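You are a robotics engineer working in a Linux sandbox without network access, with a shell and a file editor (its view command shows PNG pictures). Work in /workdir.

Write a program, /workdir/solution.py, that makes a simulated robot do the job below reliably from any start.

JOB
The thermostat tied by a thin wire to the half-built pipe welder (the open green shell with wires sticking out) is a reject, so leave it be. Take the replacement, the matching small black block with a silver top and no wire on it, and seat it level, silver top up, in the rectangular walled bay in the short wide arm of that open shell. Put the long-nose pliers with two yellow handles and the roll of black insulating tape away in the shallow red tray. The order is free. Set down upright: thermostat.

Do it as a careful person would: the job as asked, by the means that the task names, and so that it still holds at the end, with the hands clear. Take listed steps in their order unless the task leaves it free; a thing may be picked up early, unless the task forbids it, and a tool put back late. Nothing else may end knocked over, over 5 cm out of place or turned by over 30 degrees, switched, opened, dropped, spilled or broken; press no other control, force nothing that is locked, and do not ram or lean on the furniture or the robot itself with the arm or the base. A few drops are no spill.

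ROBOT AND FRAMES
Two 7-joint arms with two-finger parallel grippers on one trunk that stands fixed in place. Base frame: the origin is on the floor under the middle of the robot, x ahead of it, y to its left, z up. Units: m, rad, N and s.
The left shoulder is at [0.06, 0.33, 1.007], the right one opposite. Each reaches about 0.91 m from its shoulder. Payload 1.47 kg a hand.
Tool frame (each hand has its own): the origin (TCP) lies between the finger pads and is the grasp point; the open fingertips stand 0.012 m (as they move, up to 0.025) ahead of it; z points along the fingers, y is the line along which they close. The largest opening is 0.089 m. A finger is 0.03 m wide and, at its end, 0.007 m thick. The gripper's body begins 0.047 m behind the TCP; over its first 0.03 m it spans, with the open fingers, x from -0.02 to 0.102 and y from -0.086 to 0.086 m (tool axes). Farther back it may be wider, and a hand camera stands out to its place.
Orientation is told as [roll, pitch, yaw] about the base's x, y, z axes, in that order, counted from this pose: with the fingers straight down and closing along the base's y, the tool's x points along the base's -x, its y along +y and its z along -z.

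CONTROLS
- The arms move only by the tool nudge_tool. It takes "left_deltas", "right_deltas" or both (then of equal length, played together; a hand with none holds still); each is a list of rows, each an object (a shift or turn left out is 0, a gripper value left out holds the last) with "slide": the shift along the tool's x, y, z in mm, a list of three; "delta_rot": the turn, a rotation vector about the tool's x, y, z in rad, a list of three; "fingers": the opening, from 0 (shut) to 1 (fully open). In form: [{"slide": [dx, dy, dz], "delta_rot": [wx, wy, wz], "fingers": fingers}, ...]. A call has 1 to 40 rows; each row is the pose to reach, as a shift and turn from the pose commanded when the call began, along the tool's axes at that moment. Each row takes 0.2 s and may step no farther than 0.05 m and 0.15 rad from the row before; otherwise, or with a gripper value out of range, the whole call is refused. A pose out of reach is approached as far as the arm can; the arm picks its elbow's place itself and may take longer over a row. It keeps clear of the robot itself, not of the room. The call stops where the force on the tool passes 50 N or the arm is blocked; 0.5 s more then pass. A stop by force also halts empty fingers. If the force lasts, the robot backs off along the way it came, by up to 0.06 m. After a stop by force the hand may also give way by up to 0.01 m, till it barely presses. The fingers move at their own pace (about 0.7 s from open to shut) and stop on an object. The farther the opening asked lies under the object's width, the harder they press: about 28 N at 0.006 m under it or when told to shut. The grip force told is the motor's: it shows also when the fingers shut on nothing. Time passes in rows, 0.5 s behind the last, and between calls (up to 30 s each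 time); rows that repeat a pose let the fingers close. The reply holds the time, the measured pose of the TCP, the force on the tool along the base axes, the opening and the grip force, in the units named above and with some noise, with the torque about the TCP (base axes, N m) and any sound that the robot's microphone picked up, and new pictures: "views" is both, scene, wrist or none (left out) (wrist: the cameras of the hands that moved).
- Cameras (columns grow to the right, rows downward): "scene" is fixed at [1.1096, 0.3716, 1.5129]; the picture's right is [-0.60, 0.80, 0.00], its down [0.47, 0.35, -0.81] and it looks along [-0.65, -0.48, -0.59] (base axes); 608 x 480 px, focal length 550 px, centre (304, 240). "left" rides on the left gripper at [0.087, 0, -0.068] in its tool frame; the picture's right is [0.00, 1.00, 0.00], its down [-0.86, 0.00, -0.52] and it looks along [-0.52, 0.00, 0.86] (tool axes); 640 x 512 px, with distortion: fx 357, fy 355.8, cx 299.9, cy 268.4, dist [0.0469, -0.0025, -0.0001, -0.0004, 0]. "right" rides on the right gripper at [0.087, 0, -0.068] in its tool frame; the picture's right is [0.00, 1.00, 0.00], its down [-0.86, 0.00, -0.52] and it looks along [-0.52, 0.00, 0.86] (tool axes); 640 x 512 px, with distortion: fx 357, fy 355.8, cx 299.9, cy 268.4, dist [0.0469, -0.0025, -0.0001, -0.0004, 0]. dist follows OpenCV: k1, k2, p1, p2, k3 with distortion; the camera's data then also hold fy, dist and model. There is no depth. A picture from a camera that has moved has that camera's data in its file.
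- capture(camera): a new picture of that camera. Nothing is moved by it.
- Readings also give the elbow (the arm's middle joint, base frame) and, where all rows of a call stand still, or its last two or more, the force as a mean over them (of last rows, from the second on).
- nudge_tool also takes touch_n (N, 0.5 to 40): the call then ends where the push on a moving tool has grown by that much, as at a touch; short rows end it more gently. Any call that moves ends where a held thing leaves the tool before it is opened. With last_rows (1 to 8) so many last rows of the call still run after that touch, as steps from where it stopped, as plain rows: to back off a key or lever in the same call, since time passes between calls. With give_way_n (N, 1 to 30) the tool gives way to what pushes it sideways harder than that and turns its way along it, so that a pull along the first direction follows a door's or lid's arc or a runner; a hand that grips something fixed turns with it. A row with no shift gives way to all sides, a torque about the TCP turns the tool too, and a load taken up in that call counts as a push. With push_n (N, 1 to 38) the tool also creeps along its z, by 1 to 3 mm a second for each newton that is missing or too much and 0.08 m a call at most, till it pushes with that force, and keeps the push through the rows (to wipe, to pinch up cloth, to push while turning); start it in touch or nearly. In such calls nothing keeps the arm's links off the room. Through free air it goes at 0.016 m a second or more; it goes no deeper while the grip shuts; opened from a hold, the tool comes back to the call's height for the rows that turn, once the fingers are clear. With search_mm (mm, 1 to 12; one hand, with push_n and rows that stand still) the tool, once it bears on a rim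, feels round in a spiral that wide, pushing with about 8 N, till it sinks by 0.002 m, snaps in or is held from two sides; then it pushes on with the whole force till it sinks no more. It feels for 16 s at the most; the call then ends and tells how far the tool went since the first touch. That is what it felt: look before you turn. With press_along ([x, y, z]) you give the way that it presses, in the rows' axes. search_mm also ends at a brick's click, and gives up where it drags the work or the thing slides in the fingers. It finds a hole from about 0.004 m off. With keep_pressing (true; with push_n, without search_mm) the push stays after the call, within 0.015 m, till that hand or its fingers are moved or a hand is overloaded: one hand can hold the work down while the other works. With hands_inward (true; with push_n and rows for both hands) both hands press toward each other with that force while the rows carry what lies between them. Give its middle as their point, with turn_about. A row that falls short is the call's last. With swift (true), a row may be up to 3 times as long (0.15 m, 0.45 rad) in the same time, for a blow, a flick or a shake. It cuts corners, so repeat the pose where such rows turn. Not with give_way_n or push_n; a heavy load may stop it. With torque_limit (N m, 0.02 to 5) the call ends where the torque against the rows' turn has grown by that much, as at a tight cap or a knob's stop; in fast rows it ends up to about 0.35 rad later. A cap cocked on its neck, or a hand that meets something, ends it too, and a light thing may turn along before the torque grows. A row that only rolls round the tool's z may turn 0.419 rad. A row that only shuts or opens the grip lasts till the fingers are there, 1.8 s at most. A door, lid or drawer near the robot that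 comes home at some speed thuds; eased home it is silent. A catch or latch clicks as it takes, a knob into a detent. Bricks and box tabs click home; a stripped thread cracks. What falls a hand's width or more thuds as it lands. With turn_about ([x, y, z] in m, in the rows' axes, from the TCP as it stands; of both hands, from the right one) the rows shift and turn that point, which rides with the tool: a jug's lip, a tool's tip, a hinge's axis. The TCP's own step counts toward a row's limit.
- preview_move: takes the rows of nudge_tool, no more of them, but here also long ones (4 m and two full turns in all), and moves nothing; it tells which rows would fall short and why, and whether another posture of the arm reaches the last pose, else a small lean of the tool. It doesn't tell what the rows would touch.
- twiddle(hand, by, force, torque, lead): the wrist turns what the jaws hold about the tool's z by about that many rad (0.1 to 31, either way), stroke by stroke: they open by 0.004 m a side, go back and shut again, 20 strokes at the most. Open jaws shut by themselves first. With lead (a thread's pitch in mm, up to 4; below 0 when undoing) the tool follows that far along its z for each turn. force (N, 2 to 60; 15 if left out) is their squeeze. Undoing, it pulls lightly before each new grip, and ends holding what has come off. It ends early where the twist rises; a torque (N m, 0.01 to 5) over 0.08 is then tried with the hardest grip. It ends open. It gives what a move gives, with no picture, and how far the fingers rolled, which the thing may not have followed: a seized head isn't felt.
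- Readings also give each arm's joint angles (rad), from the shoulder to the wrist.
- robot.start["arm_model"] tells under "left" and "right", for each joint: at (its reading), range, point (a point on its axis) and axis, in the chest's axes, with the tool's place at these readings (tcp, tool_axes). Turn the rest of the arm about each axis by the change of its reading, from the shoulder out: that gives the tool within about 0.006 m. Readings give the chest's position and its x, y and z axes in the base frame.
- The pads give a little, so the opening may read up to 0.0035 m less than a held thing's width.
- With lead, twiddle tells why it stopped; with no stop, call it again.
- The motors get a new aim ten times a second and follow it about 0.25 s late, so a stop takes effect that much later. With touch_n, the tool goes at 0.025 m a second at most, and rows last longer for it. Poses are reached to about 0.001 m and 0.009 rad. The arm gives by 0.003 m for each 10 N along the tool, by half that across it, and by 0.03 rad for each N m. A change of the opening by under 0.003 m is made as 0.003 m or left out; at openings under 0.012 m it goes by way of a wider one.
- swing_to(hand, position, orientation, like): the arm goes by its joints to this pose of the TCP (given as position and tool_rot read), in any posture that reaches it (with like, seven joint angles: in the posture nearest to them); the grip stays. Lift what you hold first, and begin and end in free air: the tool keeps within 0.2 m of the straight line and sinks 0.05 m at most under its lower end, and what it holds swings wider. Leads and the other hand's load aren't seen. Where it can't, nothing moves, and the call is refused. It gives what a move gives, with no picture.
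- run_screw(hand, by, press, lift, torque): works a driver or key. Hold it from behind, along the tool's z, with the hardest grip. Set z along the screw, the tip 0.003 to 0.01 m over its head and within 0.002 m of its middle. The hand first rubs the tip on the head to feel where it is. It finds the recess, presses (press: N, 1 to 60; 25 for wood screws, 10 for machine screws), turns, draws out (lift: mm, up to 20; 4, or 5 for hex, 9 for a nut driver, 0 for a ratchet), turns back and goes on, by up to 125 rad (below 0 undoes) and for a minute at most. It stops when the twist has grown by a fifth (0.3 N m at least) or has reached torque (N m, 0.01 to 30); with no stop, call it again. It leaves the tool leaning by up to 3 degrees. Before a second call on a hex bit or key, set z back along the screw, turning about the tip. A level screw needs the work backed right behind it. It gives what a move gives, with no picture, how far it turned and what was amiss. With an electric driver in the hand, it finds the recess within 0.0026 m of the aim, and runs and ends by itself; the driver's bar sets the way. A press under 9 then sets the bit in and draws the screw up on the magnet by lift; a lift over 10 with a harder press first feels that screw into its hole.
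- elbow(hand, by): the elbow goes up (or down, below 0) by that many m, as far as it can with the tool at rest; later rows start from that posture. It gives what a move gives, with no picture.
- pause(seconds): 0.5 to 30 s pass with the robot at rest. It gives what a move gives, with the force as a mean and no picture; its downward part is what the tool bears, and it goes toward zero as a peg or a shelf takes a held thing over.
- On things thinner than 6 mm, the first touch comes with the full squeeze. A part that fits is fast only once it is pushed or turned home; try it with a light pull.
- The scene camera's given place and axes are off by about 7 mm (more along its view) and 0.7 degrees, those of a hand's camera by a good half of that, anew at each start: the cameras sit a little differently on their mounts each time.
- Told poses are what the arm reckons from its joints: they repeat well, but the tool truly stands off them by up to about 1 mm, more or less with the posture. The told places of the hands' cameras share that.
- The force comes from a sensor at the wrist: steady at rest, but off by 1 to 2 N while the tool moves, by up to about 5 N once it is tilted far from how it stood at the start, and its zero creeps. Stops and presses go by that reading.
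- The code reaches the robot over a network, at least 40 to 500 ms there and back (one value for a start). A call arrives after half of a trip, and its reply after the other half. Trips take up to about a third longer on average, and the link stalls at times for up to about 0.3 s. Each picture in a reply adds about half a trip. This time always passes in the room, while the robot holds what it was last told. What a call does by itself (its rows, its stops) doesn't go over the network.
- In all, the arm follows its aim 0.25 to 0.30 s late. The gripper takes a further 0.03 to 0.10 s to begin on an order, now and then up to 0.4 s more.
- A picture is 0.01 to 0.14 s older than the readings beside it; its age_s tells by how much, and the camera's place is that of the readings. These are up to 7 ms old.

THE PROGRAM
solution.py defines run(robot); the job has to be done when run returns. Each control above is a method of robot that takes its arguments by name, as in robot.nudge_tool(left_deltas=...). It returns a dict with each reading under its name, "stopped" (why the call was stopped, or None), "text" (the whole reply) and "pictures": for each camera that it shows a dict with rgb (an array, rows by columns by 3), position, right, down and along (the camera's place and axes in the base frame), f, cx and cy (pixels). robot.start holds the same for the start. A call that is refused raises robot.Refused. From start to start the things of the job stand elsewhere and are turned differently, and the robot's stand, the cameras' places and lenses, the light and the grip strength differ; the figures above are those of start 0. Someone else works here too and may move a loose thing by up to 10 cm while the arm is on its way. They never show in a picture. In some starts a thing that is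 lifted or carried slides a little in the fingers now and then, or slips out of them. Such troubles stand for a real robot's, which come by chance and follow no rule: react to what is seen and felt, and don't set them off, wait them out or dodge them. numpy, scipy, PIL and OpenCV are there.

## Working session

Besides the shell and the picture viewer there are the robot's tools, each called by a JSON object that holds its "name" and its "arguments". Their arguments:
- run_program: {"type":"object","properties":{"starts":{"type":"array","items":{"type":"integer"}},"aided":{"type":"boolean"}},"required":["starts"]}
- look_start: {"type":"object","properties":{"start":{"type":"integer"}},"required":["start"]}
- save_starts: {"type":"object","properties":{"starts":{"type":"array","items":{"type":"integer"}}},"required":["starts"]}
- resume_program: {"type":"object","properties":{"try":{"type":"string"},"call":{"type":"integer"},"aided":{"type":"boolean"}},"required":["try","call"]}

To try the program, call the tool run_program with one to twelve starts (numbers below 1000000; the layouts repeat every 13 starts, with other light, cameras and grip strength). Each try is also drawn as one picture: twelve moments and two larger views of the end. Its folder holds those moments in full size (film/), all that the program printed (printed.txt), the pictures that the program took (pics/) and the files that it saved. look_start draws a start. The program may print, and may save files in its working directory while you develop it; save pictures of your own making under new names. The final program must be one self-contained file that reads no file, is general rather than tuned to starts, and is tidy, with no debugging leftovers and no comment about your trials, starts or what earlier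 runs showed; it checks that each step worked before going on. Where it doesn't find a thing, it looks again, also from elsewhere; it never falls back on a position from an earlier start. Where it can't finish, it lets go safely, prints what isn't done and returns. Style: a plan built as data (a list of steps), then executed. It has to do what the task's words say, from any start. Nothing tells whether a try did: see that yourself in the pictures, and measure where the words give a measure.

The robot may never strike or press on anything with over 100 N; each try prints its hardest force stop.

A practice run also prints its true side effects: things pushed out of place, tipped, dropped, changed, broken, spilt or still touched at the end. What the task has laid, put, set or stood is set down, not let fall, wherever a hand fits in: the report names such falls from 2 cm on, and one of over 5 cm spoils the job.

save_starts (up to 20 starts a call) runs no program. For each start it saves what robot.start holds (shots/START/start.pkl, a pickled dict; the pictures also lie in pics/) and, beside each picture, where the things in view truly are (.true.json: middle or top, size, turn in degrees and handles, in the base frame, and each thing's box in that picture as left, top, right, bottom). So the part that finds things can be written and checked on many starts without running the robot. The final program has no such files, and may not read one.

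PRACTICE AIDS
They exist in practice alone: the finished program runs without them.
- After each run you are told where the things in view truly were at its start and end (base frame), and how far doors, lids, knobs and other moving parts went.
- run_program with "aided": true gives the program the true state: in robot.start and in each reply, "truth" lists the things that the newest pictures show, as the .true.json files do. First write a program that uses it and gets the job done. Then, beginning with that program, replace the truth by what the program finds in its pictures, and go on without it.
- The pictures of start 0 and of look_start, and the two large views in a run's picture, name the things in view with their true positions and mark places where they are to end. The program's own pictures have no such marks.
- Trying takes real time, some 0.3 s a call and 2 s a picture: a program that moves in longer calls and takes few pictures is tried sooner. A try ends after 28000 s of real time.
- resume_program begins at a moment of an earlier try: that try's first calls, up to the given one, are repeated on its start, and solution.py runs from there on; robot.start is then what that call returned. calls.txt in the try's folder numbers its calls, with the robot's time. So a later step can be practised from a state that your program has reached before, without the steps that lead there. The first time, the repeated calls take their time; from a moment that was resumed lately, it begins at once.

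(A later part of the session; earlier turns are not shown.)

```bash
cd /workdir; cat src/30_things.py
```

```text
# ---------------------------------------------------------------- the things (sizes in mm)

def box_outline(eye, half_x, half_y, low, top, corner, spacing):
    """The silhouette of a box from `eye`: the lower edge of the sides that face it."""
    edges = []
    for outward, depth, span in (((1, 0), half_x, half_y), ((0, 1), half_y, half_x)):
        for normal in (np.array(outward), -np.array(outward)):
            along = normal[::-1] * (span - corner)
            height = low if normal @ eye[:2] > depth else top
            edges.append(line((*(normal * depth - along), height), (*(normal * depth + along), height),
                              (*normal, 0), FALL, spacing))
    return np.vstack(edges)


def block(from_x, to_x, from_y, to_y):
    return [(from_x, from_y), (to_x, from_y), (to_x, to_y), (from_x, to_y), (from_x, from_y)]


def rectangle(half_x, half_y):
    return block(-half_x, half_x, -half_y, half_y)


def arc(radius, start=0.0, end=2 * np.pi):
    return [radius * bearing(angle)[:2] for angle in np.linspace(start, end, 25)]


def mirrored(points):
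    return [(x, -y) for x, y in points]


def flat(polyline, height=0):
    """A polyline in mm as points in m."""
    return np.c_[polyline, np.full(len(polyline), height)] * MM


def spaced(polyline, count):
    """Evenly spaced points along a polyline."""
    way = np.r_[0, np.cumsum(np.linalg.norm(np.diff(polyline, axis=0), axis=1))]
    stops = (np.arange(count) + 0.5) / count * way[-1]
    return np.array([np.interp(stops, way, column) for column in np.transpose(polyline)]).T


def thermostat_outline(eye):
    return np.vstack([box_outline(eye, 14.4, 11.3, 14.5, 17, 1.0, 1.2), circle(0, 0, 30, 2.4, STEP, 12)])


HELD_THERMOSTAT = np.vstack([
    line((14.3, -10, 16.8), (14.3, 10, 16.8), (1, 0, 0), RIDGE, 0.8), line((13, -9, 0), (13, 9, 0), (1, 0, 0), STEP),
    *[line((13, side * 10.8, 2), (13, side * 10.8, 11), (0, side, 0), STEP) for side in (1, -1)],
    circle(0, 0, 30.7, 2.8, STEP, 20)])


def shell_outline(_):
    """Rims, ribs and bosses of the open shell; the origin lies under the middle of the bay."""
    along_x = [line((start, y, 21.8), (end, y, 21.8), (0, 1, 0), RIDGE)
               for start, end, y in ((-38, 3, 20.05), (-38, 7, -20.05))]
    along_y = [line((x, start, z), (x, end, z), (1, 0, 0), RIDGE) for x, start, end, z in (
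        (-42.1, -10, 10, 21.8), (54.7, -17, -5, 21.8), (12.2, -30, -60, 21.5), (44, -30, -60, 21.5),
        (13.7, -8, 12, 10.4), (-13.7, -8, 12, 10.4))]
    bosses = [circle(x, y, 21.3, 2.3, RIDGE, 10) for x, y in ((-36.2, 14.4), (-37.1, -14.5), (49.6, 0.1))]
    return np.vstack(along_x + along_y + bosses)


HANDLE = [(-28, 9.3), (-40, 12.5), (-50, 14.2), (-60, 15.3), (-70, 15.7), (-80, 15.6), (-90, 15), (-102, 13.5)]
PLIERS_SIDE = [(-108, 13), (-100, 18), (-90, 21.5), (-70, 23.5), (-50, 20.5), (-30, 14), (-22, 14), (-20, 9.5),
               (-3, 8.7), (20, 6), (60, 1.5)]
PLIERS_EDGE = PLIERS_SIDE + mirrored(PLIERS_SIDE)[::-1]


def pliers_outline(_, squeeze=0.0):
    """The yellow of the handles, each turned inward by `squeeze`; the origin lies under the pivot."""
    outer = [(-40, 16.6, 9.5), (-60, 18.7, 9.5), (-72, 19, 9.5), (-82, 18.5, 9.5), (-92, 17, 9), (-106, 13.5, 7)]
    inner = [(-29, 5.6, 7), (-40, 9, 7), (-50, 11.2, 7), (-62, 12.4, 7), (-72, 12.4, 7), (-82, 11.5, 7)]
    edges = np.vstack([line(a, b, (0, outward, 0), FALL, 3.5)[:-1]
                       for path, outward in ((outer, 1), (inner, -1)) for a, b in zip(path, path[1:])]
                      + [line((-21.3, 5, 9), (-21.3, 11, 9), (1, 0, 0), FALL, 1.0),
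                         line((-28, 13, 6), (-35, 16.2, 6), (0, 1, 0), FALL, 2.0)])
    edges[:, :9] = (edges[:, :9].reshape(-1, 3) @ turn(squeeze * UP).T).reshape(-1, 9)
    return np.vstack([edges, edges * ([1, -1, 1] * 3 + [1])])


def tape_outline(_):
    return circle(0, 0, 19, 19, RIDGE, 48)


def tray_outline(eye):
    return box_outline(eye, 65.8, 85.9, 1, 29, 8, 4.0)


@dataclass(eq=False)
class Kind:
    """How a thing looks, and what room it takes."""
    name: str
    period: float           # turn after which it looks the same; 0 for a round thing
    patches: list           # (colour, polyline) that make up its top view
    level: float            # height of that top view
    cell: float             # and its grain
    slack: tuple            # how far a match of the top view may be off: mm, rad
    outline: object         # eye -> edges for the fine fit
    channel: str            # in which channel those edges show
    contrast: float         # how strongly at least
    blend: float            # and over what width
    loose: tuple            # how far it may stand off the bench: m, rad
    solids: list            # (polygon, height)
    held: object = None     # its edges as they show between the fingers


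THERMOSTAT = Kind(
    name="thermostat", period=np.pi, level=17, cell=2.0, slack=(5, 1.5),
    patches=[("steel", rectangle(11, 8)), ("not steel", rectangle(20, 17)[:3]), ("not steel", rectangle(20, 17)[2:])],
    outline=thermostat_outline, channel="steel", contrast=8, blend=1.5, loose=(0.0005, 0.005),
    solids=[(rectangle(16.5, 11.3), 17), (arc(5), 30)], held=HELD_THERMOSTAT)
SHELL = Kind(
    name="shell", period=2 * np.pi, level=20, cell=4.0, slack=(16, 0.15),
    patches=[("green", [(-5, -14), (-36, -14), (-36, 26), (-5, 26)]), ("green", [(20, -30), (22, -135)]),
             ("green", [(38, -30), (36, -135)]), ("not green", [(-38, -33), (0, -33), (2, -130)]),
             ("not green", [(68, 20), (68, -33), (56, -130)]), ("not green", [(-54, -18), (-54, 25)]),
             ("not green", [(15, 42), (50, 42)])],
    outline=shell_outline, channel="green", contrast=4, blend=1.8, loose=(0.0005, 0.003),
    solids=[(block(-43, 11, -21, -19.3), 22), (block(-43, 5, 19.3, 38), 22), (block(-43, -41, -21, 21), 22),
            (block(11, 45, -150, -19.3), 26), (block(36, 57, -20, 20), 26), (block(3, 60, 23, 125), 42)])
PLIERS = Kind(
    name="pliers", period=2 * np.pi, level=8, cell=2.5, slack=(10, 0.06),
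    patches=[("yellow", HANDLE), ("yellow", mirrored(HANDLE)), ("not yellow", [(-45, 0), (-105, 0)]),
             ("not yellow", [(-15, 8), (10, 8), (10, -8), (-15, -8)]), ("steel", [(0, 0), (35, 0)])],
    outline=pliers_outline, channel="yellow", contrast=15, blend=3.0, loose=(0.0005, 0.008),
    solids=[(PLIERS_EDGE, 11)], held=pliers_outline(None, 0.122) + 0.002 * np.eye(10)[0])
TAPE = Kind(
    name="tape", period=0.0, level=19, cell=1.5, slack=(4, 0.0),
    patches=[(colour, arc(radius, k * np.pi / 2, (k + 1) * np.pi / 2))
             for k in range(4) for colour, radius in (("card", 19), ("black", 26))],
    outline=tape_outline, channel="grey", contrast=15, blend=3.0, loose=(0.001, 0.05),
    solids=[(arc(31), 19)], held=tape_outline(None))
TRAY = Kind(
    name="tray", period=np.pi, level=30, cell=4.0, slack=(10, 0.12),
    patches=[(colour, rectangle(65 + grow, 85 + grow)[k:k + 2])
             for k in range(4) for colour, grow in (("red", -8), ("not red", 14))],
    outline=tray_outline, channel="red", contrast=12, blend=4.0, loose=(0.004, 0.04),
    solids=[(wall, 30) for side in (1, -1)
            for wall in (block(62 * side, 65 * side, -85, 85), block(-65, 65, 82 * side, 85 * side))])


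# ---------------------------------------------------------------- finding things in a picture

class Grid:
    """A square raster over the bench."""

    def __init__(self, centre, half, cell):
        self.cell, self.count = cell, 2 * int(np.ceil(half / cell)) + 1
        self.corner = np.asarray(centre[:2]) - cell * (self.count // 2)

    def blank(self):
        return np.zeros((self.count, self.count), np.float32)

    def points(self, height):
        x, y = np.meshgrid(*(self.corner[:, None] + self.cell * np.arange(self.count)))
        return np.stack([x, y, np.full(x.shape, height)], axis=-1)

    def cells(self, points):
        return (points[..., :2] - self.corner) / self.cell

    def drawn(self, corners):
        """A polygon as a mask."""
        return cv2.fillPoly(self.blank(), [np.round(16 * self.cells(corners)).astype(np.int32)], 1, shift=4)


@dataclass(eq=False)
class Sighting:
    pose: np.ndarray
    likeness: float         # how well the colours match, 0 to 1
    support: float          # share of the outline that lies on edges

    @property
    def quality(self):
        return self.likeness * self.support


def likely_places(view, kind, centre, radius, count):
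    """The best matches of a thing's top view within `radius`: pairs of pose and likeness."""
    patches = [(colour, spaced(polyline, 10) / kind.cell) for colour, polyline in kind.patches]
    rim = int(max(np.linalg.norm(spots, axis=1).max() for _, spots in patches)) + 1
    grid = Grid(centre, radius + rim * kind.cell * MM, kind.cell * MM)
    points = grid.points(BENCH + kind.level * MM)
    pixels, size = view.pixels(points), grid.count - 2 * rim
    clear = sample(view.clear, pixels)
    maps = {colour: blur(clear * sample(view.colour(colour), pixels) + (1 - clear) * (0.7 if "not" in colour else 0.3), 0.5)
            for colour, _ in patches}
    yaws = np.linspace(0, kind.period, max(1, round(kind.period * rim / 2.5)), endpoint=False)
    scores = np.ones((len(yaws), size, size), np.float32)
    for score, yaw in zip(scores, yaws):
        for colour, spots in patches:
            offsets = np.round(spots @ turn(yaw * UP)[:2, :2].T).astype(int) + rim
            score *= sum(maps[colour][y:y + size, x:x + size] for x, y in offsets) / len(offsets)
    points = points[rim:-rim, rim:-rim]
    best = scores.max(axis=0) ** (1 / len(patches)) * (np.linalg.norm(points[..., :2] - centre[:2], axis=-1) <= radius)
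    places = []
    while len(places) < count and best.max() > max([0.45] + [likeness - 0.2 for _, likeness in places]):
        row, column = np.unravel_index(best.argmax(), best.shape)
        places.append((flat_pose(*points[row, column, :2], BENCH, yaws[scores[:, row, column].argmax()]), best[row, column]))
        cv2.circle(best, (int(column), int(row)), round(0.025 / grid.cell), 0, -1)
    return places


def shots_of(views, kind, where, origin=(0, 0, 0)):
    """For each view: the channel in which a thing shows, and its outline from there, counted from `origin`."""
    return [(view, view.channel(kind.channel), counted_from(kind.outline(moved(inverse(where), view.eye) / MM), origin))
            for view in views]


def counted_from(outline, origin):
    return outline - np.r_[origin, np.zeros(7)]


def rough_fits(shots, kind, poses):
    coarse = [(view, blur(image, 1.0), outline[::2]) for view, image, outline in shots]
    return ranked(coarse, poses, 3 * kind.contrast, kind.blend * MM)


def fine_fit(shots, kind, start, prior, spread, least=0.7):
    width = kind.blend * shots[0][0].scale(start[:3, 3])
    reaches = np.round(np.geomspace(max(3, width), 2, 3)).astype(int)
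    return fit_outline(shots, start, prior, spread, reaches, kind.contrast, max(1.5, width), least)


def fit_thing(view, kind, start, slack=None, least=0.7):
    """Fit a thing's outline near a pose in which it would rest; gives its pose and the support."""
    shots = shots_of([view], kind, start)
    (shift, swing), step = slack or kind.slack, min(kind.blend, 2.5) * 0.8 * MM
    count = int(np.ceil(swing * np.linalg.norm(shots[0][2][:, :2], axis=1).max() / step)) if kind.period else 0
    turns = np.outer(np.arange(-count, count + 1) * swing / max(count, 1), UP)
    start = rough_fits(shots, kind, poses_around(start, (shift * MM, shift * MM, 0), step, turns))[0]
    height, lean = kind.loose
    spread = (0.01, 0.01, height, lean, lean, 0.2 if kind.period else 1e-4)
    return fine_fit(shots_of([view], kind, start), kind, start, start, spread, least)


def fit_aslant(views, kind, level):
    """Fit a thing that may rest on something, at any slant; `level` is its pose as the first view suggests it."""
    middle = kind.outline(UP)[:, :3].mean(axis=0)
    centre, shots = level @ pose(middle), shots_of(views, kind, level, middle)
    ray = views[0].eye - centre[:3, 3]
    heights = np.array([shifted(centre, height * ray / ray[2]) for height in np.arange(-0.02, 0.04, 0.002)])
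    spread = np.array([0.003, 0.003, 0.003, 0.25, 0.25, 0.2 if kind.period else 1e-4])
    fits = []
    for slant in product(np.linspace(-0.6, 0.6, 9), np.linspace(-0.6, 0.6, 9), [0]):
        if np.linalg.norm(slant) < 0.63:
            start = rough_fits(shots, kind, heights @ pose(rotation=turn(slant)))[0]
            fits.append(fine_fit(shots_of(views, kind, start @ pose(-middle), middle), kind, start, start, spread))
    where, support = max(fits, key=lambda fit: fit[1] - 0.1 * tilt(fit[0]))
    return where @ pose(-middle), support


def fit_held(view, kind, expected, pads):
    """Fit a thing in the fingers, which may have slid down and turned about `pads` (in its own frame)."""
    shots, prior = [(view, view.channel(kind.channel), counted_from(kind.held, pads))], expected @ pose(pads)
    turns = np.outer(np.arange(-0.6, 0.61, 0.05), (0, 1, 0))
    slid = rough_fits(shots, kind, poses_around(prior @ pose(-0.01 * UP), (0, 0, 0.012), MM, turns))[0]
    fits = [fine_fit(shots, kind, start, prior, (0.0003, 0.0007, 0.005, 0.005, pitch, 0.05))
            for start, pitch in ((prior, 0.03), (slid, 0.15))]
    where, support = fits[1] if fits[1][1] > fits[0][1] + 0.1 else fits[0]
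    return where @ pose(-pads), support


def sightings(view, kind, centre, radius, count=3, resting=lambda where: where):
    """Everything like that thing within `radius` of `centre`, the best first."""
    found = []
    for start, likeness in likely_places(view, kind, np.asarray(centre), radius, count):
        where, support = fit_thing(view, kind, resting(start))
        found.append(Sighting(where, likeness, support))
    return sorted(found, key=lambda sighting: -sighting.quality)


def wire_strength(view, where):
    """How brightly the best thin line shows that leads away from a thermostat."""
    grey = np.log(view.channel("grey") + 8)
    ridges = blur(cv2.morphologyEx(grey, cv2.MORPH_TOPHAT, np.ones((5, 5), np.uint8)), 0.6)
    rays = np.array([bearing(angle) for angle in np.linspace(0, 2 * np.pi, 360, endpoint=False)])
    points = np.arange(0.022, 0.04, 0.0005)[:, None, None] * rays + 0.016 * UP
    best = np.full(len(rays), np.inf)
    for ring in sample(ridges, view.pixels(moved(where, points))):
        best = np.minimum(np.max([np.roll(best, step) for step in (-1, 0, 1)], axis=0), ring)
    return best.max()
```

```bash
cd /workdir; cat src/40_calibration.py src/50_hand.py
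```

```text
# ---------------------------------------------------------------- where a hand camera really sits

def finger_outline(opening):
    """The edges of both dark fingers as their own camera sees them, in the tool frame."""
    tip, half, edges = fingertip(opening) / MM, opening / 2 / MM, []
    for side in (1, -1):
        for start, end, outward, spacing in (
                ((16.0, 3, -3.0), (16.0, 5.5, -3.0), (0, 0, 1), 0.35),
                ((10, 0, -2.45), (-10, 0, -2.45), (0, -1, 0), 1.5),
                ((-14, 0, -6), (-14, 0, -28), (0, -1, 0), 1.5),
                ((16.6, 6.8, -3), (16.6, 6.8, -11), (0, 1, 0), 1.0),
                ((8.6, 13.8, -13), (8.6, 13.8, -30), (0, 1, 0), 1.5),
                ((8.6, 9, -9.8), (8.6, 10.5, -9.8), (0, 0, 1), 0.35)):
            ends = (np.array([start, end]) + (0, half, tip)) * (1, side, 1)
            edges.append(line(*ends, np.multiply(outward, (1, side, 1)), RISE, spacing))
    return np.vstack(edges)


def camera_mount(picture, opening):
    """The camera's pose on the tool, found from the fingers in its picture; and the fit's support."""
    view, outline = View(picture, np.eye(4), bench_rgb=np.ones(3)), finger_outline(opening)
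    image = view.channel("grey")
    start = ranked([(view, blur(image, 1.5), outline)], poses_around(view.tool, (0.009,) * 3, 0.0012), 15, 0.0006)[0]
    seeming, support = fit_outline([(view, image, outline)], start, view.tool, [0.007] * 3 + [0.008] * 3, (6, 4, 3, 2), 6)
    return inverse(seeming) @ CAMERA_ON_TOOL, support


# ---------------------------------------------------------------- moving a hand

FINGERS_DOWN = np.diag([1.0, -1.0, -1.0])
WRIST_BACK, WRIST_OFFSET, LONGEST_STRETCH = 0.247, 0.076, 0.638
SAFE_HEIGHT = BENCH + 0.10                  # an empty hand travels with its TCP this high or higher
SIGHT = np.array([-np.sin(0.3), 0, np.cos(0.3)])        # a ray of the hand camera well clear of the fingers


def tool_rotation(facing, lean=0.0):
    """Fingers down with the camera on the `facing` side, then swung toward that side by `lean`."""
    return turn(facing * UP) @ FINGERS_DOWN @ turn((0, lean, 0))


def facing_and_lean(rotation):
    """Splits a tool's turn into the side its camera is on and a tilt about a level axis."""
    axis = np.cross(-UP, rotation[:, 2])
    lean = unit(axis) * np.arctan2(np.linalg.norm(axis), -rotation[2, 2])
    return heading(turn(-lean) @ rotation), lean


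class Hand:
    def __init__(self, robot, side):
        self.robot, self.side, self.sign = robot, side, 1 if side == "left" else -1
        self.shoulder = np.array([0.06, 0.33 * self.sign, 1.007])
        self.rest = pose((0.40, 0.45 * self.sign, 1.08), tool_rotation(0.0))
        self.mount, self.mount_support, self.bench_rgb = CAMERA_ON_TOOL, 0.0, None
        self.read(robot.start)
        self.aim = self.tool

    def read(self, reply):
        rotation = Rotation.from_euler("xyz", reply[f"{self.side}_tool_rot"]).as_matrix() @ np.diag([-1, 1, -1])
        self.tool = pose(reply[f"{self.side}_position"], rotation)
        self.opening = reply[f"{self.side}_gripper_width"]
        self.holding = reply[f"{self.side}_gripper_force"] > 5 and self.opening > 0.003
        self.roll = self.sign * reply[f"{self.side}_joint angles"][6]
        self.reply = reply

    def nudge(self, rows, **options):
        try:
            self.read(self.robot.nudge_tool(**{f"{self.side}_deltas": rows}, **options))
        except self.robot.Refused as refusal:
            raise Trouble(f"the {self.side} arm refused: {refusal}") from refusal

    def azimuth(self, point):
        return np.arctan2(point[1] - self.shoulder[1], point[0] - self.shoulder[0])

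    def strain(self, tools):
        """The cost of reaching these tool poses: infinite past the arm's length or the wrist's stop."""
        back = np.einsum("...ji,...j->...i", tools[..., :3, :3], self.shoulder - tools[..., :3, 3])
        stretch = np.hypot(back[..., 2] + WRIST_BACK, np.hypot(back[..., 0], back[..., 1]) - WRIST_OFFSET)
        roll = np.abs(np.arctan2(back[..., 1], -back[..., 0]))
        cost = 2 * ramp(stretch, 0.60, LONGEST_STRETCH) + 0.1 * roll ** 2
        return np.where((stretch < LONGEST_STRETCH) & (roll < 2.35), cost, np.inf)

    def between(self, start, goal, shares, roll=0.0):
        """Poses on the way from start to goal, turning the way round that the wrist allows."""
        ends = []
        for tool, near in ((start, roll), (goal, 0.0)):
            facing, lean = facing_and_lean(tool[:3, :3])
            middle = self.azimuth(tool[:3, 3]) + near
            ends.append(np.r_[tool[:3, 3], middle + wrapped(facing - middle), lean])
        return np.array([pose(point[:3], turn(point[4:]) @ tool_rotation(point[3]))
                         for point in ends[0] + np.outer(shares, ends[1] - ends[0])])

    def rows(self, start, goal, pace, roll):
        """Poses of evenly spaced rows, at most `pace` apart and turning no faster than fits that."""
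        step = difference(*self.between(start, goal, (0, 0.01), roll))
        count = int(100 * max(np.linalg.norm(step[:3]) / pace, np.linalg.norm(step[3:]) / min(0.13, 0.02 + 4 * pace))) + 1
        return list(self.between(start, goal, np.arange(1, count + 1) / count, roll))

    def move(self, *goals, pace=0.04, opening=None, touch=None, picture=False):
        """Go through the goals in straight lines. With `touch` (N), gives whether it met something."""
        path = self.rows(self.aim, goals[0], pace, self.roll)
        for start, goal in zip(goals, goals[1:]):
            path += self.rows(start, goal, pace, 0.0)
        path += path[-1:] if picture else []
        while path:
            part, path = path[:40], path[40:]
            steps = [difference(self.aim, tool) for tool in part]
            rows = [{"slide": (step[:3] / MM).tolist(), "delta_rot": step[3:].tolist()} for step in steps]
            if opening is not None:
                rows[0]["fingers"] = min(opening / FULL_OPENING, 1.0)
            options = {"touch_n": touch} if touch else {}
            if picture and not path:
                options["views"] = "wrist"
            self.nudge(rows, **options)
            miss, stopped = difference(part[-1], self.tool), self.reply["stopped"]
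            self.aim = self.tool
            if stopped and touch and "force" in stopped:
                return True
            if stopped or np.linalg.norm(miss[:3]) > 0.006:
                raise Trouble(f"the {self.side} arm {stopped or 'did not get there'}")
            self.aim = nudged(part[-1], 0.35 * miss)        # readings scatter around the pose commanded
        return False

    def grip(self, opening):
        self.nudge([{"fingers": min(opening / FULL_OPENING, 1.0)}])
        if self.reply["stopped"]:
            self.aim = self.tool

    def rise(self):
        """Take the hand straight up from among the things."""
        if self.aim[2, 3] < SAFE_HEIGHT - 0.02:
            self.move(shifted(self.aim, (SAFE_HEIGHT - 0.015 - self.aim[2, 3]) * UP), pace=0.015)

    def travel(self, goal, **options):
        """Take the empty hand up, across and down to a pose."""
        self.rise()
        drop = min(SAFE_HEIGHT, self.aim[2, 3]) - goal[2, 3]
        self.move(*([shifted(goal, drop * UP)] if drop > 0 else []), goal, **options)

    def park(self):
        if apart(self.aim, self.rest) > 0.02:
            self.travel(self.rest)

    def view(self, fingers=False):
        """What the hand's camera shows now, with or without the part where the fingers are."""
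        picture = self.reply["pictures"].get(self.side) or self.robot.capture(camera=self.side)["pictures"][self.side]
        view = View(picture, self.tool, self.mount, None if fingers else self.opening, self.bench_rgb)
        self.bench_rgb = view.bench_rgb
        return view

    def look(self, target, distance, lean=0.28):
        """Look at a point from about that far, as nearly and as steeply from above as the arm allows."""
        facing = self.azimuth(target)
        for short, farther, more in product(np.arange(0, 1, 0.1), (0, 0.08, 0.2), np.arange(0, 0.6, 0.06)):
            rotation, aim = tool_rotation(facing, lean + more), target - short * bearing(facing)
            tool = pose(aim - rotation @ (CAMERA_ON_TOOL[:3, 3] + (distance + farther) * SIGHT), rotation)
            if self.strain(tool) < 1.0:
                break
        self.travel(tool, opening=0.036, picture=True)
        if self.mount_support < 0.75:
            mount, support = camera_mount(self.reply["pictures"][self.side], self.opening)
            if support > max(0.55, self.mount_support):
                self.mount, self.mount_support = mount, support
        return self.view()

    def look_aside(self, shift):
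        """Look again after a shift to that side or the opposite one, whichever is nearer to the shoulder."""
        self.move(shifted(self.aim, np.copysign(1, shift @ (self.shoulder - self.aim[:3, 3])) * shift), picture=True)
        return self.view()
```

```bash
cd /workdir; cat src/60_planning.py
```

```text
# ---------------------------------------------------------------- grasps, and the room they need

HOVER = 0.05                                # a grasp or place must be in reach this much higher, too
SMALLEST_GAP, EASY_GAP = 0.001, 0.006
RELEASE = 0.004                             # how much wider than a thing the fingers open to leave it


def gripper_points(opening):
    """Points on the fingers, just inside them, on their links and on the gripper's body, in the tool frame."""
    tip, half = fingertip(opening) / MM, opening / 2 / MM
    points = [(x, half + y, tip) for x in (-16, 0, 16) for y in (-3.5, 0, 3.5, 7)]
    points += [(x, half + y, tip - z) for x, y in ((-16, 0), (-16, 7), (-9, 14), (0, 10.5), (9, 14), (16, 7), (16, 0))
               for z in (9, 22, 36)]
    points += [(x, half + y, tip - z) for x in (-14, 14) for y, z in ((28, 55), (44, 73))]
    points += [(-20, 0, -47), (-20, 45, -47), (102, 20, -47)]
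    return np.vstack([points, np.multiply(points, (1, -1, 1))]) * MM


def tightness(gaps):
    return np.where(gaps < SMALLEST_GAP, np.inf, 8 * ramp(gaps, EASY_GAP, 0) ** 2)


def grown(mask, cells):
    return cv2.dilate(mask.astype(np.float32), np.ones((2 * cells + 1,) * 2, np.uint8))


def shrunk(mask, cells):
    return 1 - grown(1 - mask, cells)


@dataclass(eq=False)
class Grasp:
    tool: np.ndarray        # the tool's pose in the thing's frame
    pads: np.ndarray        # the point of the thing between the pads
    width: float            # of the thing there
    squeezed: float         # the opening while it is held
    opening: float          # the opening to come down with
    cost: float
    grounded: bool          # whether the fingertips have to feel for the bench first


def grasp(x, facing, lean, low, middle, width, squeezed, play, cost):
    """A grasp (mm) with the fingers' lowest corner at `low` and the pads centred on (x, 0, middle)."""
    sine, cosine, rise = abs(np.sin(lean)), np.cos(lean), middle - low
    rear = -16 * cosine - rise * sine / cosine
    front = min(-16 * cosine + rise * cosine / max(sine, 1e-6), 16 * cosine - (rise - 32 * sine) * sine / cosine)
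    tips = ((x, 0, low + 16 * sine) - np.sign(lean) * (rear + front) / 2 * bearing(facing)) * MM
    rotation = tool_rotation(facing, lean)
    return Grasp(pose(tips - fingertip(squeezed * MM) * rotation[:, 2], rotation), np.array([x, 0, middle]) * MM,
                 width * MM, squeezed * MM, (width + 2 * play) * MM, cost + 14 * lean ** 2 + 4 / play, low == 0)


GRASPS = {
    THERMOSTAT: [grasp(0, 0, 0, low, 26, 6, 6, 5, cost) for low, cost in ((20.7, 0), (23, 4))],     # by the stem
    TAPE: [grasp(0, 0, lean, low, (low + 19) / 2, 62, 62, play, cost)
           for lean in np.arange(0, 1.0, 0.11) for low, cost in ((3, 0), (8.5, 0.5)) for play in (3.5, 8)],
    PLIERS: [grasp(x, facing, lean, 0, 4.5, 47, 32, play, cost)
             for x, cost in ((-55, 0), (-62, 0), (-47, 0.5), (-72, 1), (-82, 3)) for facing in (0, np.pi)
             for lean in (-0.12, 0, 0.12, 0.24, 0.36, 0.48) for play in (3, 7)
             if (x + 62) * lean * np.cos(facing) >= 0]}     # a raised edge of the pads would ride up the handles' bulge
ROUGH_GRASPS = {                            # good only for taking a thing to a better spot on the bench
    THERMOSTAT: [grasp(0, facing, lean, 4, 14, width, width, 5, 1)
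                 for facing, width in ((0, 22.8), (np.pi / 2, 31)) for lean in (0, 0.2, 0.4, 0.6)]
    + [grasp(0, facing, lean, 20.7, 26, 6, 6, 5, 2) for facing in np.arange(4) * np.pi / 4 for lean in (0, 0.25, 0.5)],
    TAPE: [],
    PLIERS: [grasp(x, facing, lean, 0, 4.5, 18, 17, play, 2)
             for x in (-4, 2) for facing in (0, np.pi) for lean in (-0.12, 0, 0.15, 0.3, 0.45) for play in (2, 5)]}
BODIES = {kind: flat(spaced(edge, 48)) for kind, edge in (
    (THERMOSTAT, rectangle(16.5, 11.3)), (TAPE, arc(31)),
    (PLIERS, PLIERS_SIDE[:-2] + [(62, 7), (62, -7)] + mirrored(PLIERS_SIDE[:-2])[::-1] + PLIERS_SIDE[:1]))}


def alike(kind, where):
    """All poses in which the thing lies just as it does at `where`."""
    yaws = np.arange(0, 2 * np.pi - 1e-6, kind.period or np.pi / 12)
    return where[..., None, :, :] @ np.array([flat_pose(0, 0, 0, yaw) for yaw in yaws])


class Surroundings:
    """What a thing on its way has to keep clear of: the other known things, and what pictures show."""

    def __init__(self, known, kind, goal, views, misses):
        self.grid, self.solids, self.misses = Grid((known[kind] + known[goal])[:3, 3] / 2, 0.4, MM), [], misses
        own, shell, bare, clutter, welders = (self.grid.blank() for _ in range(5))
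        for other, where in known.items():
            for polygon, height in other.solids:
                mask = self.grid.drawn(moved(where, flat(polygon, height / 2)))
                if other is kind:
                    own += mask
                else:
                    self.solids.append(self.layer(mask, moved(where, flat(polygon, height))[:, 2].max()))
                    shell += mask * (other is SHELL)
        for view in views:
            pixels = view.pixels(self.grid.points(BENCH + 0.004))
            clear = sample(view.clear, pixels) > 0.99
            empty = sample(np.maximum(view.colour("bench"), view.colour("red")), pixels) > 0.4
            bare, clutter = np.where(clear, empty, bare), np.where(clear, ~empty, clutter)
            pixels = view.pixels(self.grid.points(BENCH + 0.03))
            welders = np.where(sample(view.clear, pixels) > 0.99, sample(view.colour("green"), pixels), welders)
        own = grown(own, 7) > 0
        self.solids.append(self.layer(grown(shrunk(welders * (grown(shell, 20) == 0), 8), 9), BENCH + 0.042))
        self.clutter = [self.layer(grown(shrunk(clutter * ~own, 1), 1), BENCH + 0.007)]
        self.not_bare = [self.layer(shrunk(1 - np.maximum(bare, own), 2), BENCH + 0.007)]

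    @staticmethod
    def layer(mask, top):
        return cv2.distanceTransform((mask < 0.5).astype(np.uint8), cv2.DIST_L2, 5) * MM, top

    def gaps(self, layers, poses, points):
        """For each pose, how near its points come to those layers."""
        points = placed(poses, points)
        cells = np.round(self.grid.cells(points)).astype(int).clip(0, self.grid.count - 1)
        index = cells[..., 1] * self.grid.count + cells[..., 0]
        return np.min([np.hypot(distance.take(index), np.maximum(points[..., 2] - top, 0)).min(axis=-1)
                       for distance, top in layers], axis=0)

    def cost(self, poses, points):
        return tightness(self.gaps(self.solids, poses, points)) + 2 * ramp(self.gaps(self.clutter, poses, points), 0.003, 0)

    def hand_cost(self, hand, tools, opening):
        """The cost of having the tool at each of these poses."""
        costs = hand.strain(pose(HOVER * UP) @ tools)
        fine = np.isfinite(costs)
        costs[fine] += self.cost(tools[fine], gripper_points(opening))
        return costs

    def clear_height(self, poses, points):
        """The height at which a thing passes over all that lies along these poses."""
        poses = poses.copy()
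        for height in BENCH + np.arange(0.02, 0.07, 0.002):
            poses[:, 2, 3] = height
            if self.gaps(self.solids, poses, points).min() > 0.007:
                break
        return height


@dataclass(eq=False)
class Transfer:
    kind: Kind
    hand: Hand
    grasp: Grasp
    start: np.ndarray       # the thing's pose before
    place: np.ndarray       # and after
    goal: object
    room: Surroundings
    cost: float
    held: np.ndarray = None     # the thing's pose in the tool frame, once it is in the fingers


def best_transfer(hand, room, kind, grasps, goal, known):
    """The cheapest way for a hand to take a thing to the goal, or None."""
    starts, best = alike(kind, known[kind]), None
    picks = [(option.cost + 2 * room.misses[option] + room.hand_cost(hand, starts @ option.tool, option.opening), option)
             for option in grasps]
    picks = sorted((pick for pick in picks if np.isfinite(pick[0].min())), key=lambda pick: pick[0].min())
    places, place_costs = goal.places(hand, room, kind, known) if picks else ([], [])
    for costs, option in picks if len(places) else []:
        hopeful = costs.min() + place_costs < (best.cost if best else np.inf)
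        if hopeful.any():
            ends = alike(kind, places[hopeful])
            totals = costs.min() + place_costs[hopeful, None] + goal.hand_cost(hand, room, ends, option)
            if totals.min() < (best.cost if best else np.inf):
                place = ends.reshape(-1, 4, 4)[totals.argmin()]
                best = Transfer(kind, hand, option, starts[costs.argmin()], place, goal, room, totals.min())
    return best


# ---------------------------------------------------------------- where things go

class Goal:
    kind = None             # the thing that receives
    early = 0.008           # a touch no farther up than this counts as having arrived
    feel = 0.012            # how far below the place the hand goes on feeling for it

    def hand_cost(self, hand, room, places, option):
        return room.hand_cost(hand, places @ option.tool, option.width + RELEASE)

    def fitting_grasps(self, hand, room, kind, known):
        """The grasps with which a thing can be put here, each with the cost of doing so."""
        places, costs = self.places(hand, room, kind, known)
        rated = [(option, np.min(costs[:, None] + self.hand_cost(hand, room, alike(kind, places), option), initial=np.inf))
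                 for option in GRASPS[kind]]
        return [(option, option.cost + cost) for option, cost in rated if np.isfinite(cost)]

    def gauge(self, place, known):
        """Where the thing can touch down on its way in, to show how low it hangs; or None."""

    def way_in(self, place, known):
        """The thing's poses on its way down to the place."""
        return [place @ pose(0.035 * UP), place @ pose(0.01 * UP)]


class Bay(Goal):
    """The thermostat's place in the shell."""
    kind, early, feel = SHELL, 0.0015, 0.004
    FLOOR, INSIDE = 0.002, np.array([0.013, 0.0185])
    SEAT = flat_pose(0, 0, FLOOR, np.pi / 2)

    def places(self, hand, room, kind, known):
        return (known[SHELL] @ self.SEAT)[None], np.zeros(1)

    def gauge(self, place, known):
        """On the boss beside the bay."""
        return shifted(place, known[SHELL][:3, :3] @ (-18, 0, 10.3) * MM)

    def way_in(self, place, known):
        """Come down beside the wire that crosses the bay, and push it out just above the bay's walls."""
        return [shifted(place, known[SHELL][:3, :3] @ (x, 0, z) * MM)
                for x, z in ((-18, 36), (-18, 11.5), (-9, 11.5), (-4, 10), (5, 10), (0.5, 9.5), (0.5, 3))]

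    def holds(self, kind, known):
        inside = inverse(known[SHELL] @ self.SEAT) @ known[kind]
        return bool(np.all(np.abs(inside[:3, 3]) < (0.005, 0.0035, 0.004))
                    and tilt(inside) < 0.13 and abs(wrapped(heading(inside), np.pi)) < 0.2)


class Tray(Goal):
    """Places in the tray: the pliers lie corner to corner, the tape beside their jaws."""
    kind, early, feel = TRAY, 0.012, 0.001
    FLOOR, INSIDE = 0.002, np.array([0.063, 0.083])

    def free_places(self, room, kind, known):
        if kind is PLIERS:
            yaws = [quarter + side * angle for quarter in (np.pi / 2, -np.pi / 2) for side in (1, -1)
                    for angle in np.radians(np.arange(25, 38, 2))]
            middle, spans, step = pose((0.024, 0, 0)), (0.018, 0.006, 0), 0.0015
        else:
            yaws, middle, spans, step = [0.0], np.eye(4), (0.028, 0.048, 0), 0.002
        places = poses_around(known[TRAY] @ pose(self.FLOOR * UP), spans, step, np.outer(yaws, UP)) @ middle
        inside = np.abs(placed(inverse(known[TRAY]) @ places, BODIES[kind])[..., :2]) < self.INSIDE
        places = places[inside.all(axis=(1, 2))]
        costs = room.cost(places, BODIES[kind])
        return places[np.isfinite(costs)], costs[np.isfinite(costs)]

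    def crowding(self, hand, room, tapes, known):
        """The cost of laying the pliers down afterwards, with the tape at each of these poses."""
        places, costs = self.free_places(room, PLIERS, known)
        options = [option for option in GRASPS[PLIERS][::2] if np.isfinite(hand.strain(known[PLIERS] @ option.tool))]
        best = np.full(len(tapes), 40.0)
        if options and len(places):
            totals = costs + np.array([option.cost + self.hand_cost(hand, room, places, option) for option in options])
            for place, cost, choice in zip(places, totals.min(axis=0), totals.argmin(axis=0)):
                if np.isfinite(cost):
                    fingers = moved(options[choice].tool, gripper_points(options[choice].width + RELEASE))
                    taken = moved(place, np.vstack([BODIES[PLIERS], fingers[fingers[:, 2] < 0.022]]))
                    gaps = np.linalg.norm(tapes[:, None, :2, 3] - taken[:, :2], axis=-1).min(axis=1) - 0.032
                    best = np.minimum(best, cost + tightness(gaps))
        return best

    def places(self, hand, room, kind, known):
        places, costs = self.free_places(room, kind, known)
        if kind is TAPE and PLIERS in known and not self.holds(PLIERS, known):
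            costs = costs + self.crowding(hand, room, places, known)
        order = np.argsort(costs)[:300]
        return places[order], costs[order]

    def holds(self, kind, known):
        points = moved(inverse(known[TRAY]) @ known[kind], flat(kind.solids[0][0]))
        return bool(np.all(np.abs(points[:, :2]) < self.INSIDE + 0.003) and points[:, 2].mean() < 0.022)


class Bench(Goal):
    """A free spot nearby at which the hand `taker` gets one of the rated `grasps` on the thing.

    The bench surely extends between the points in `ground`, where things were seen to lie.
    """

    def __init__(self, taker, grasps, ground):
        self.taker, self.grasps, self.ground = taker, grasps, cv2.convexHull(np.float32(ground)[:, :2] / MM)

    def places(self, hand, room, kind, known):
        here = on_bench(known[kind])
        places = poses_around(here, (0.16, 0.16, 0), 0.008)
        places = places[[cv2.pointPolygonTest(self.ground, place[:2, 3] / MM, True) > -10 for place in places]]
        margins = tightness(room.gaps(room.solids + room.not_bare, places, BODIES[kind]) / 3)
        places, margins = places[np.isfinite(margins)], margins[np.isfinite(margins)]
        costs = np.min([cost + room.hand_cost(self.taker, alike(kind, places) @ option.tool, option.opening)
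                        for option, cost in self.grasps], axis=(0, 2))
        return places, costs + margins + 20 * np.linalg.norm(places[:, :3, 3] - here[:3, 3], axis=1)
```

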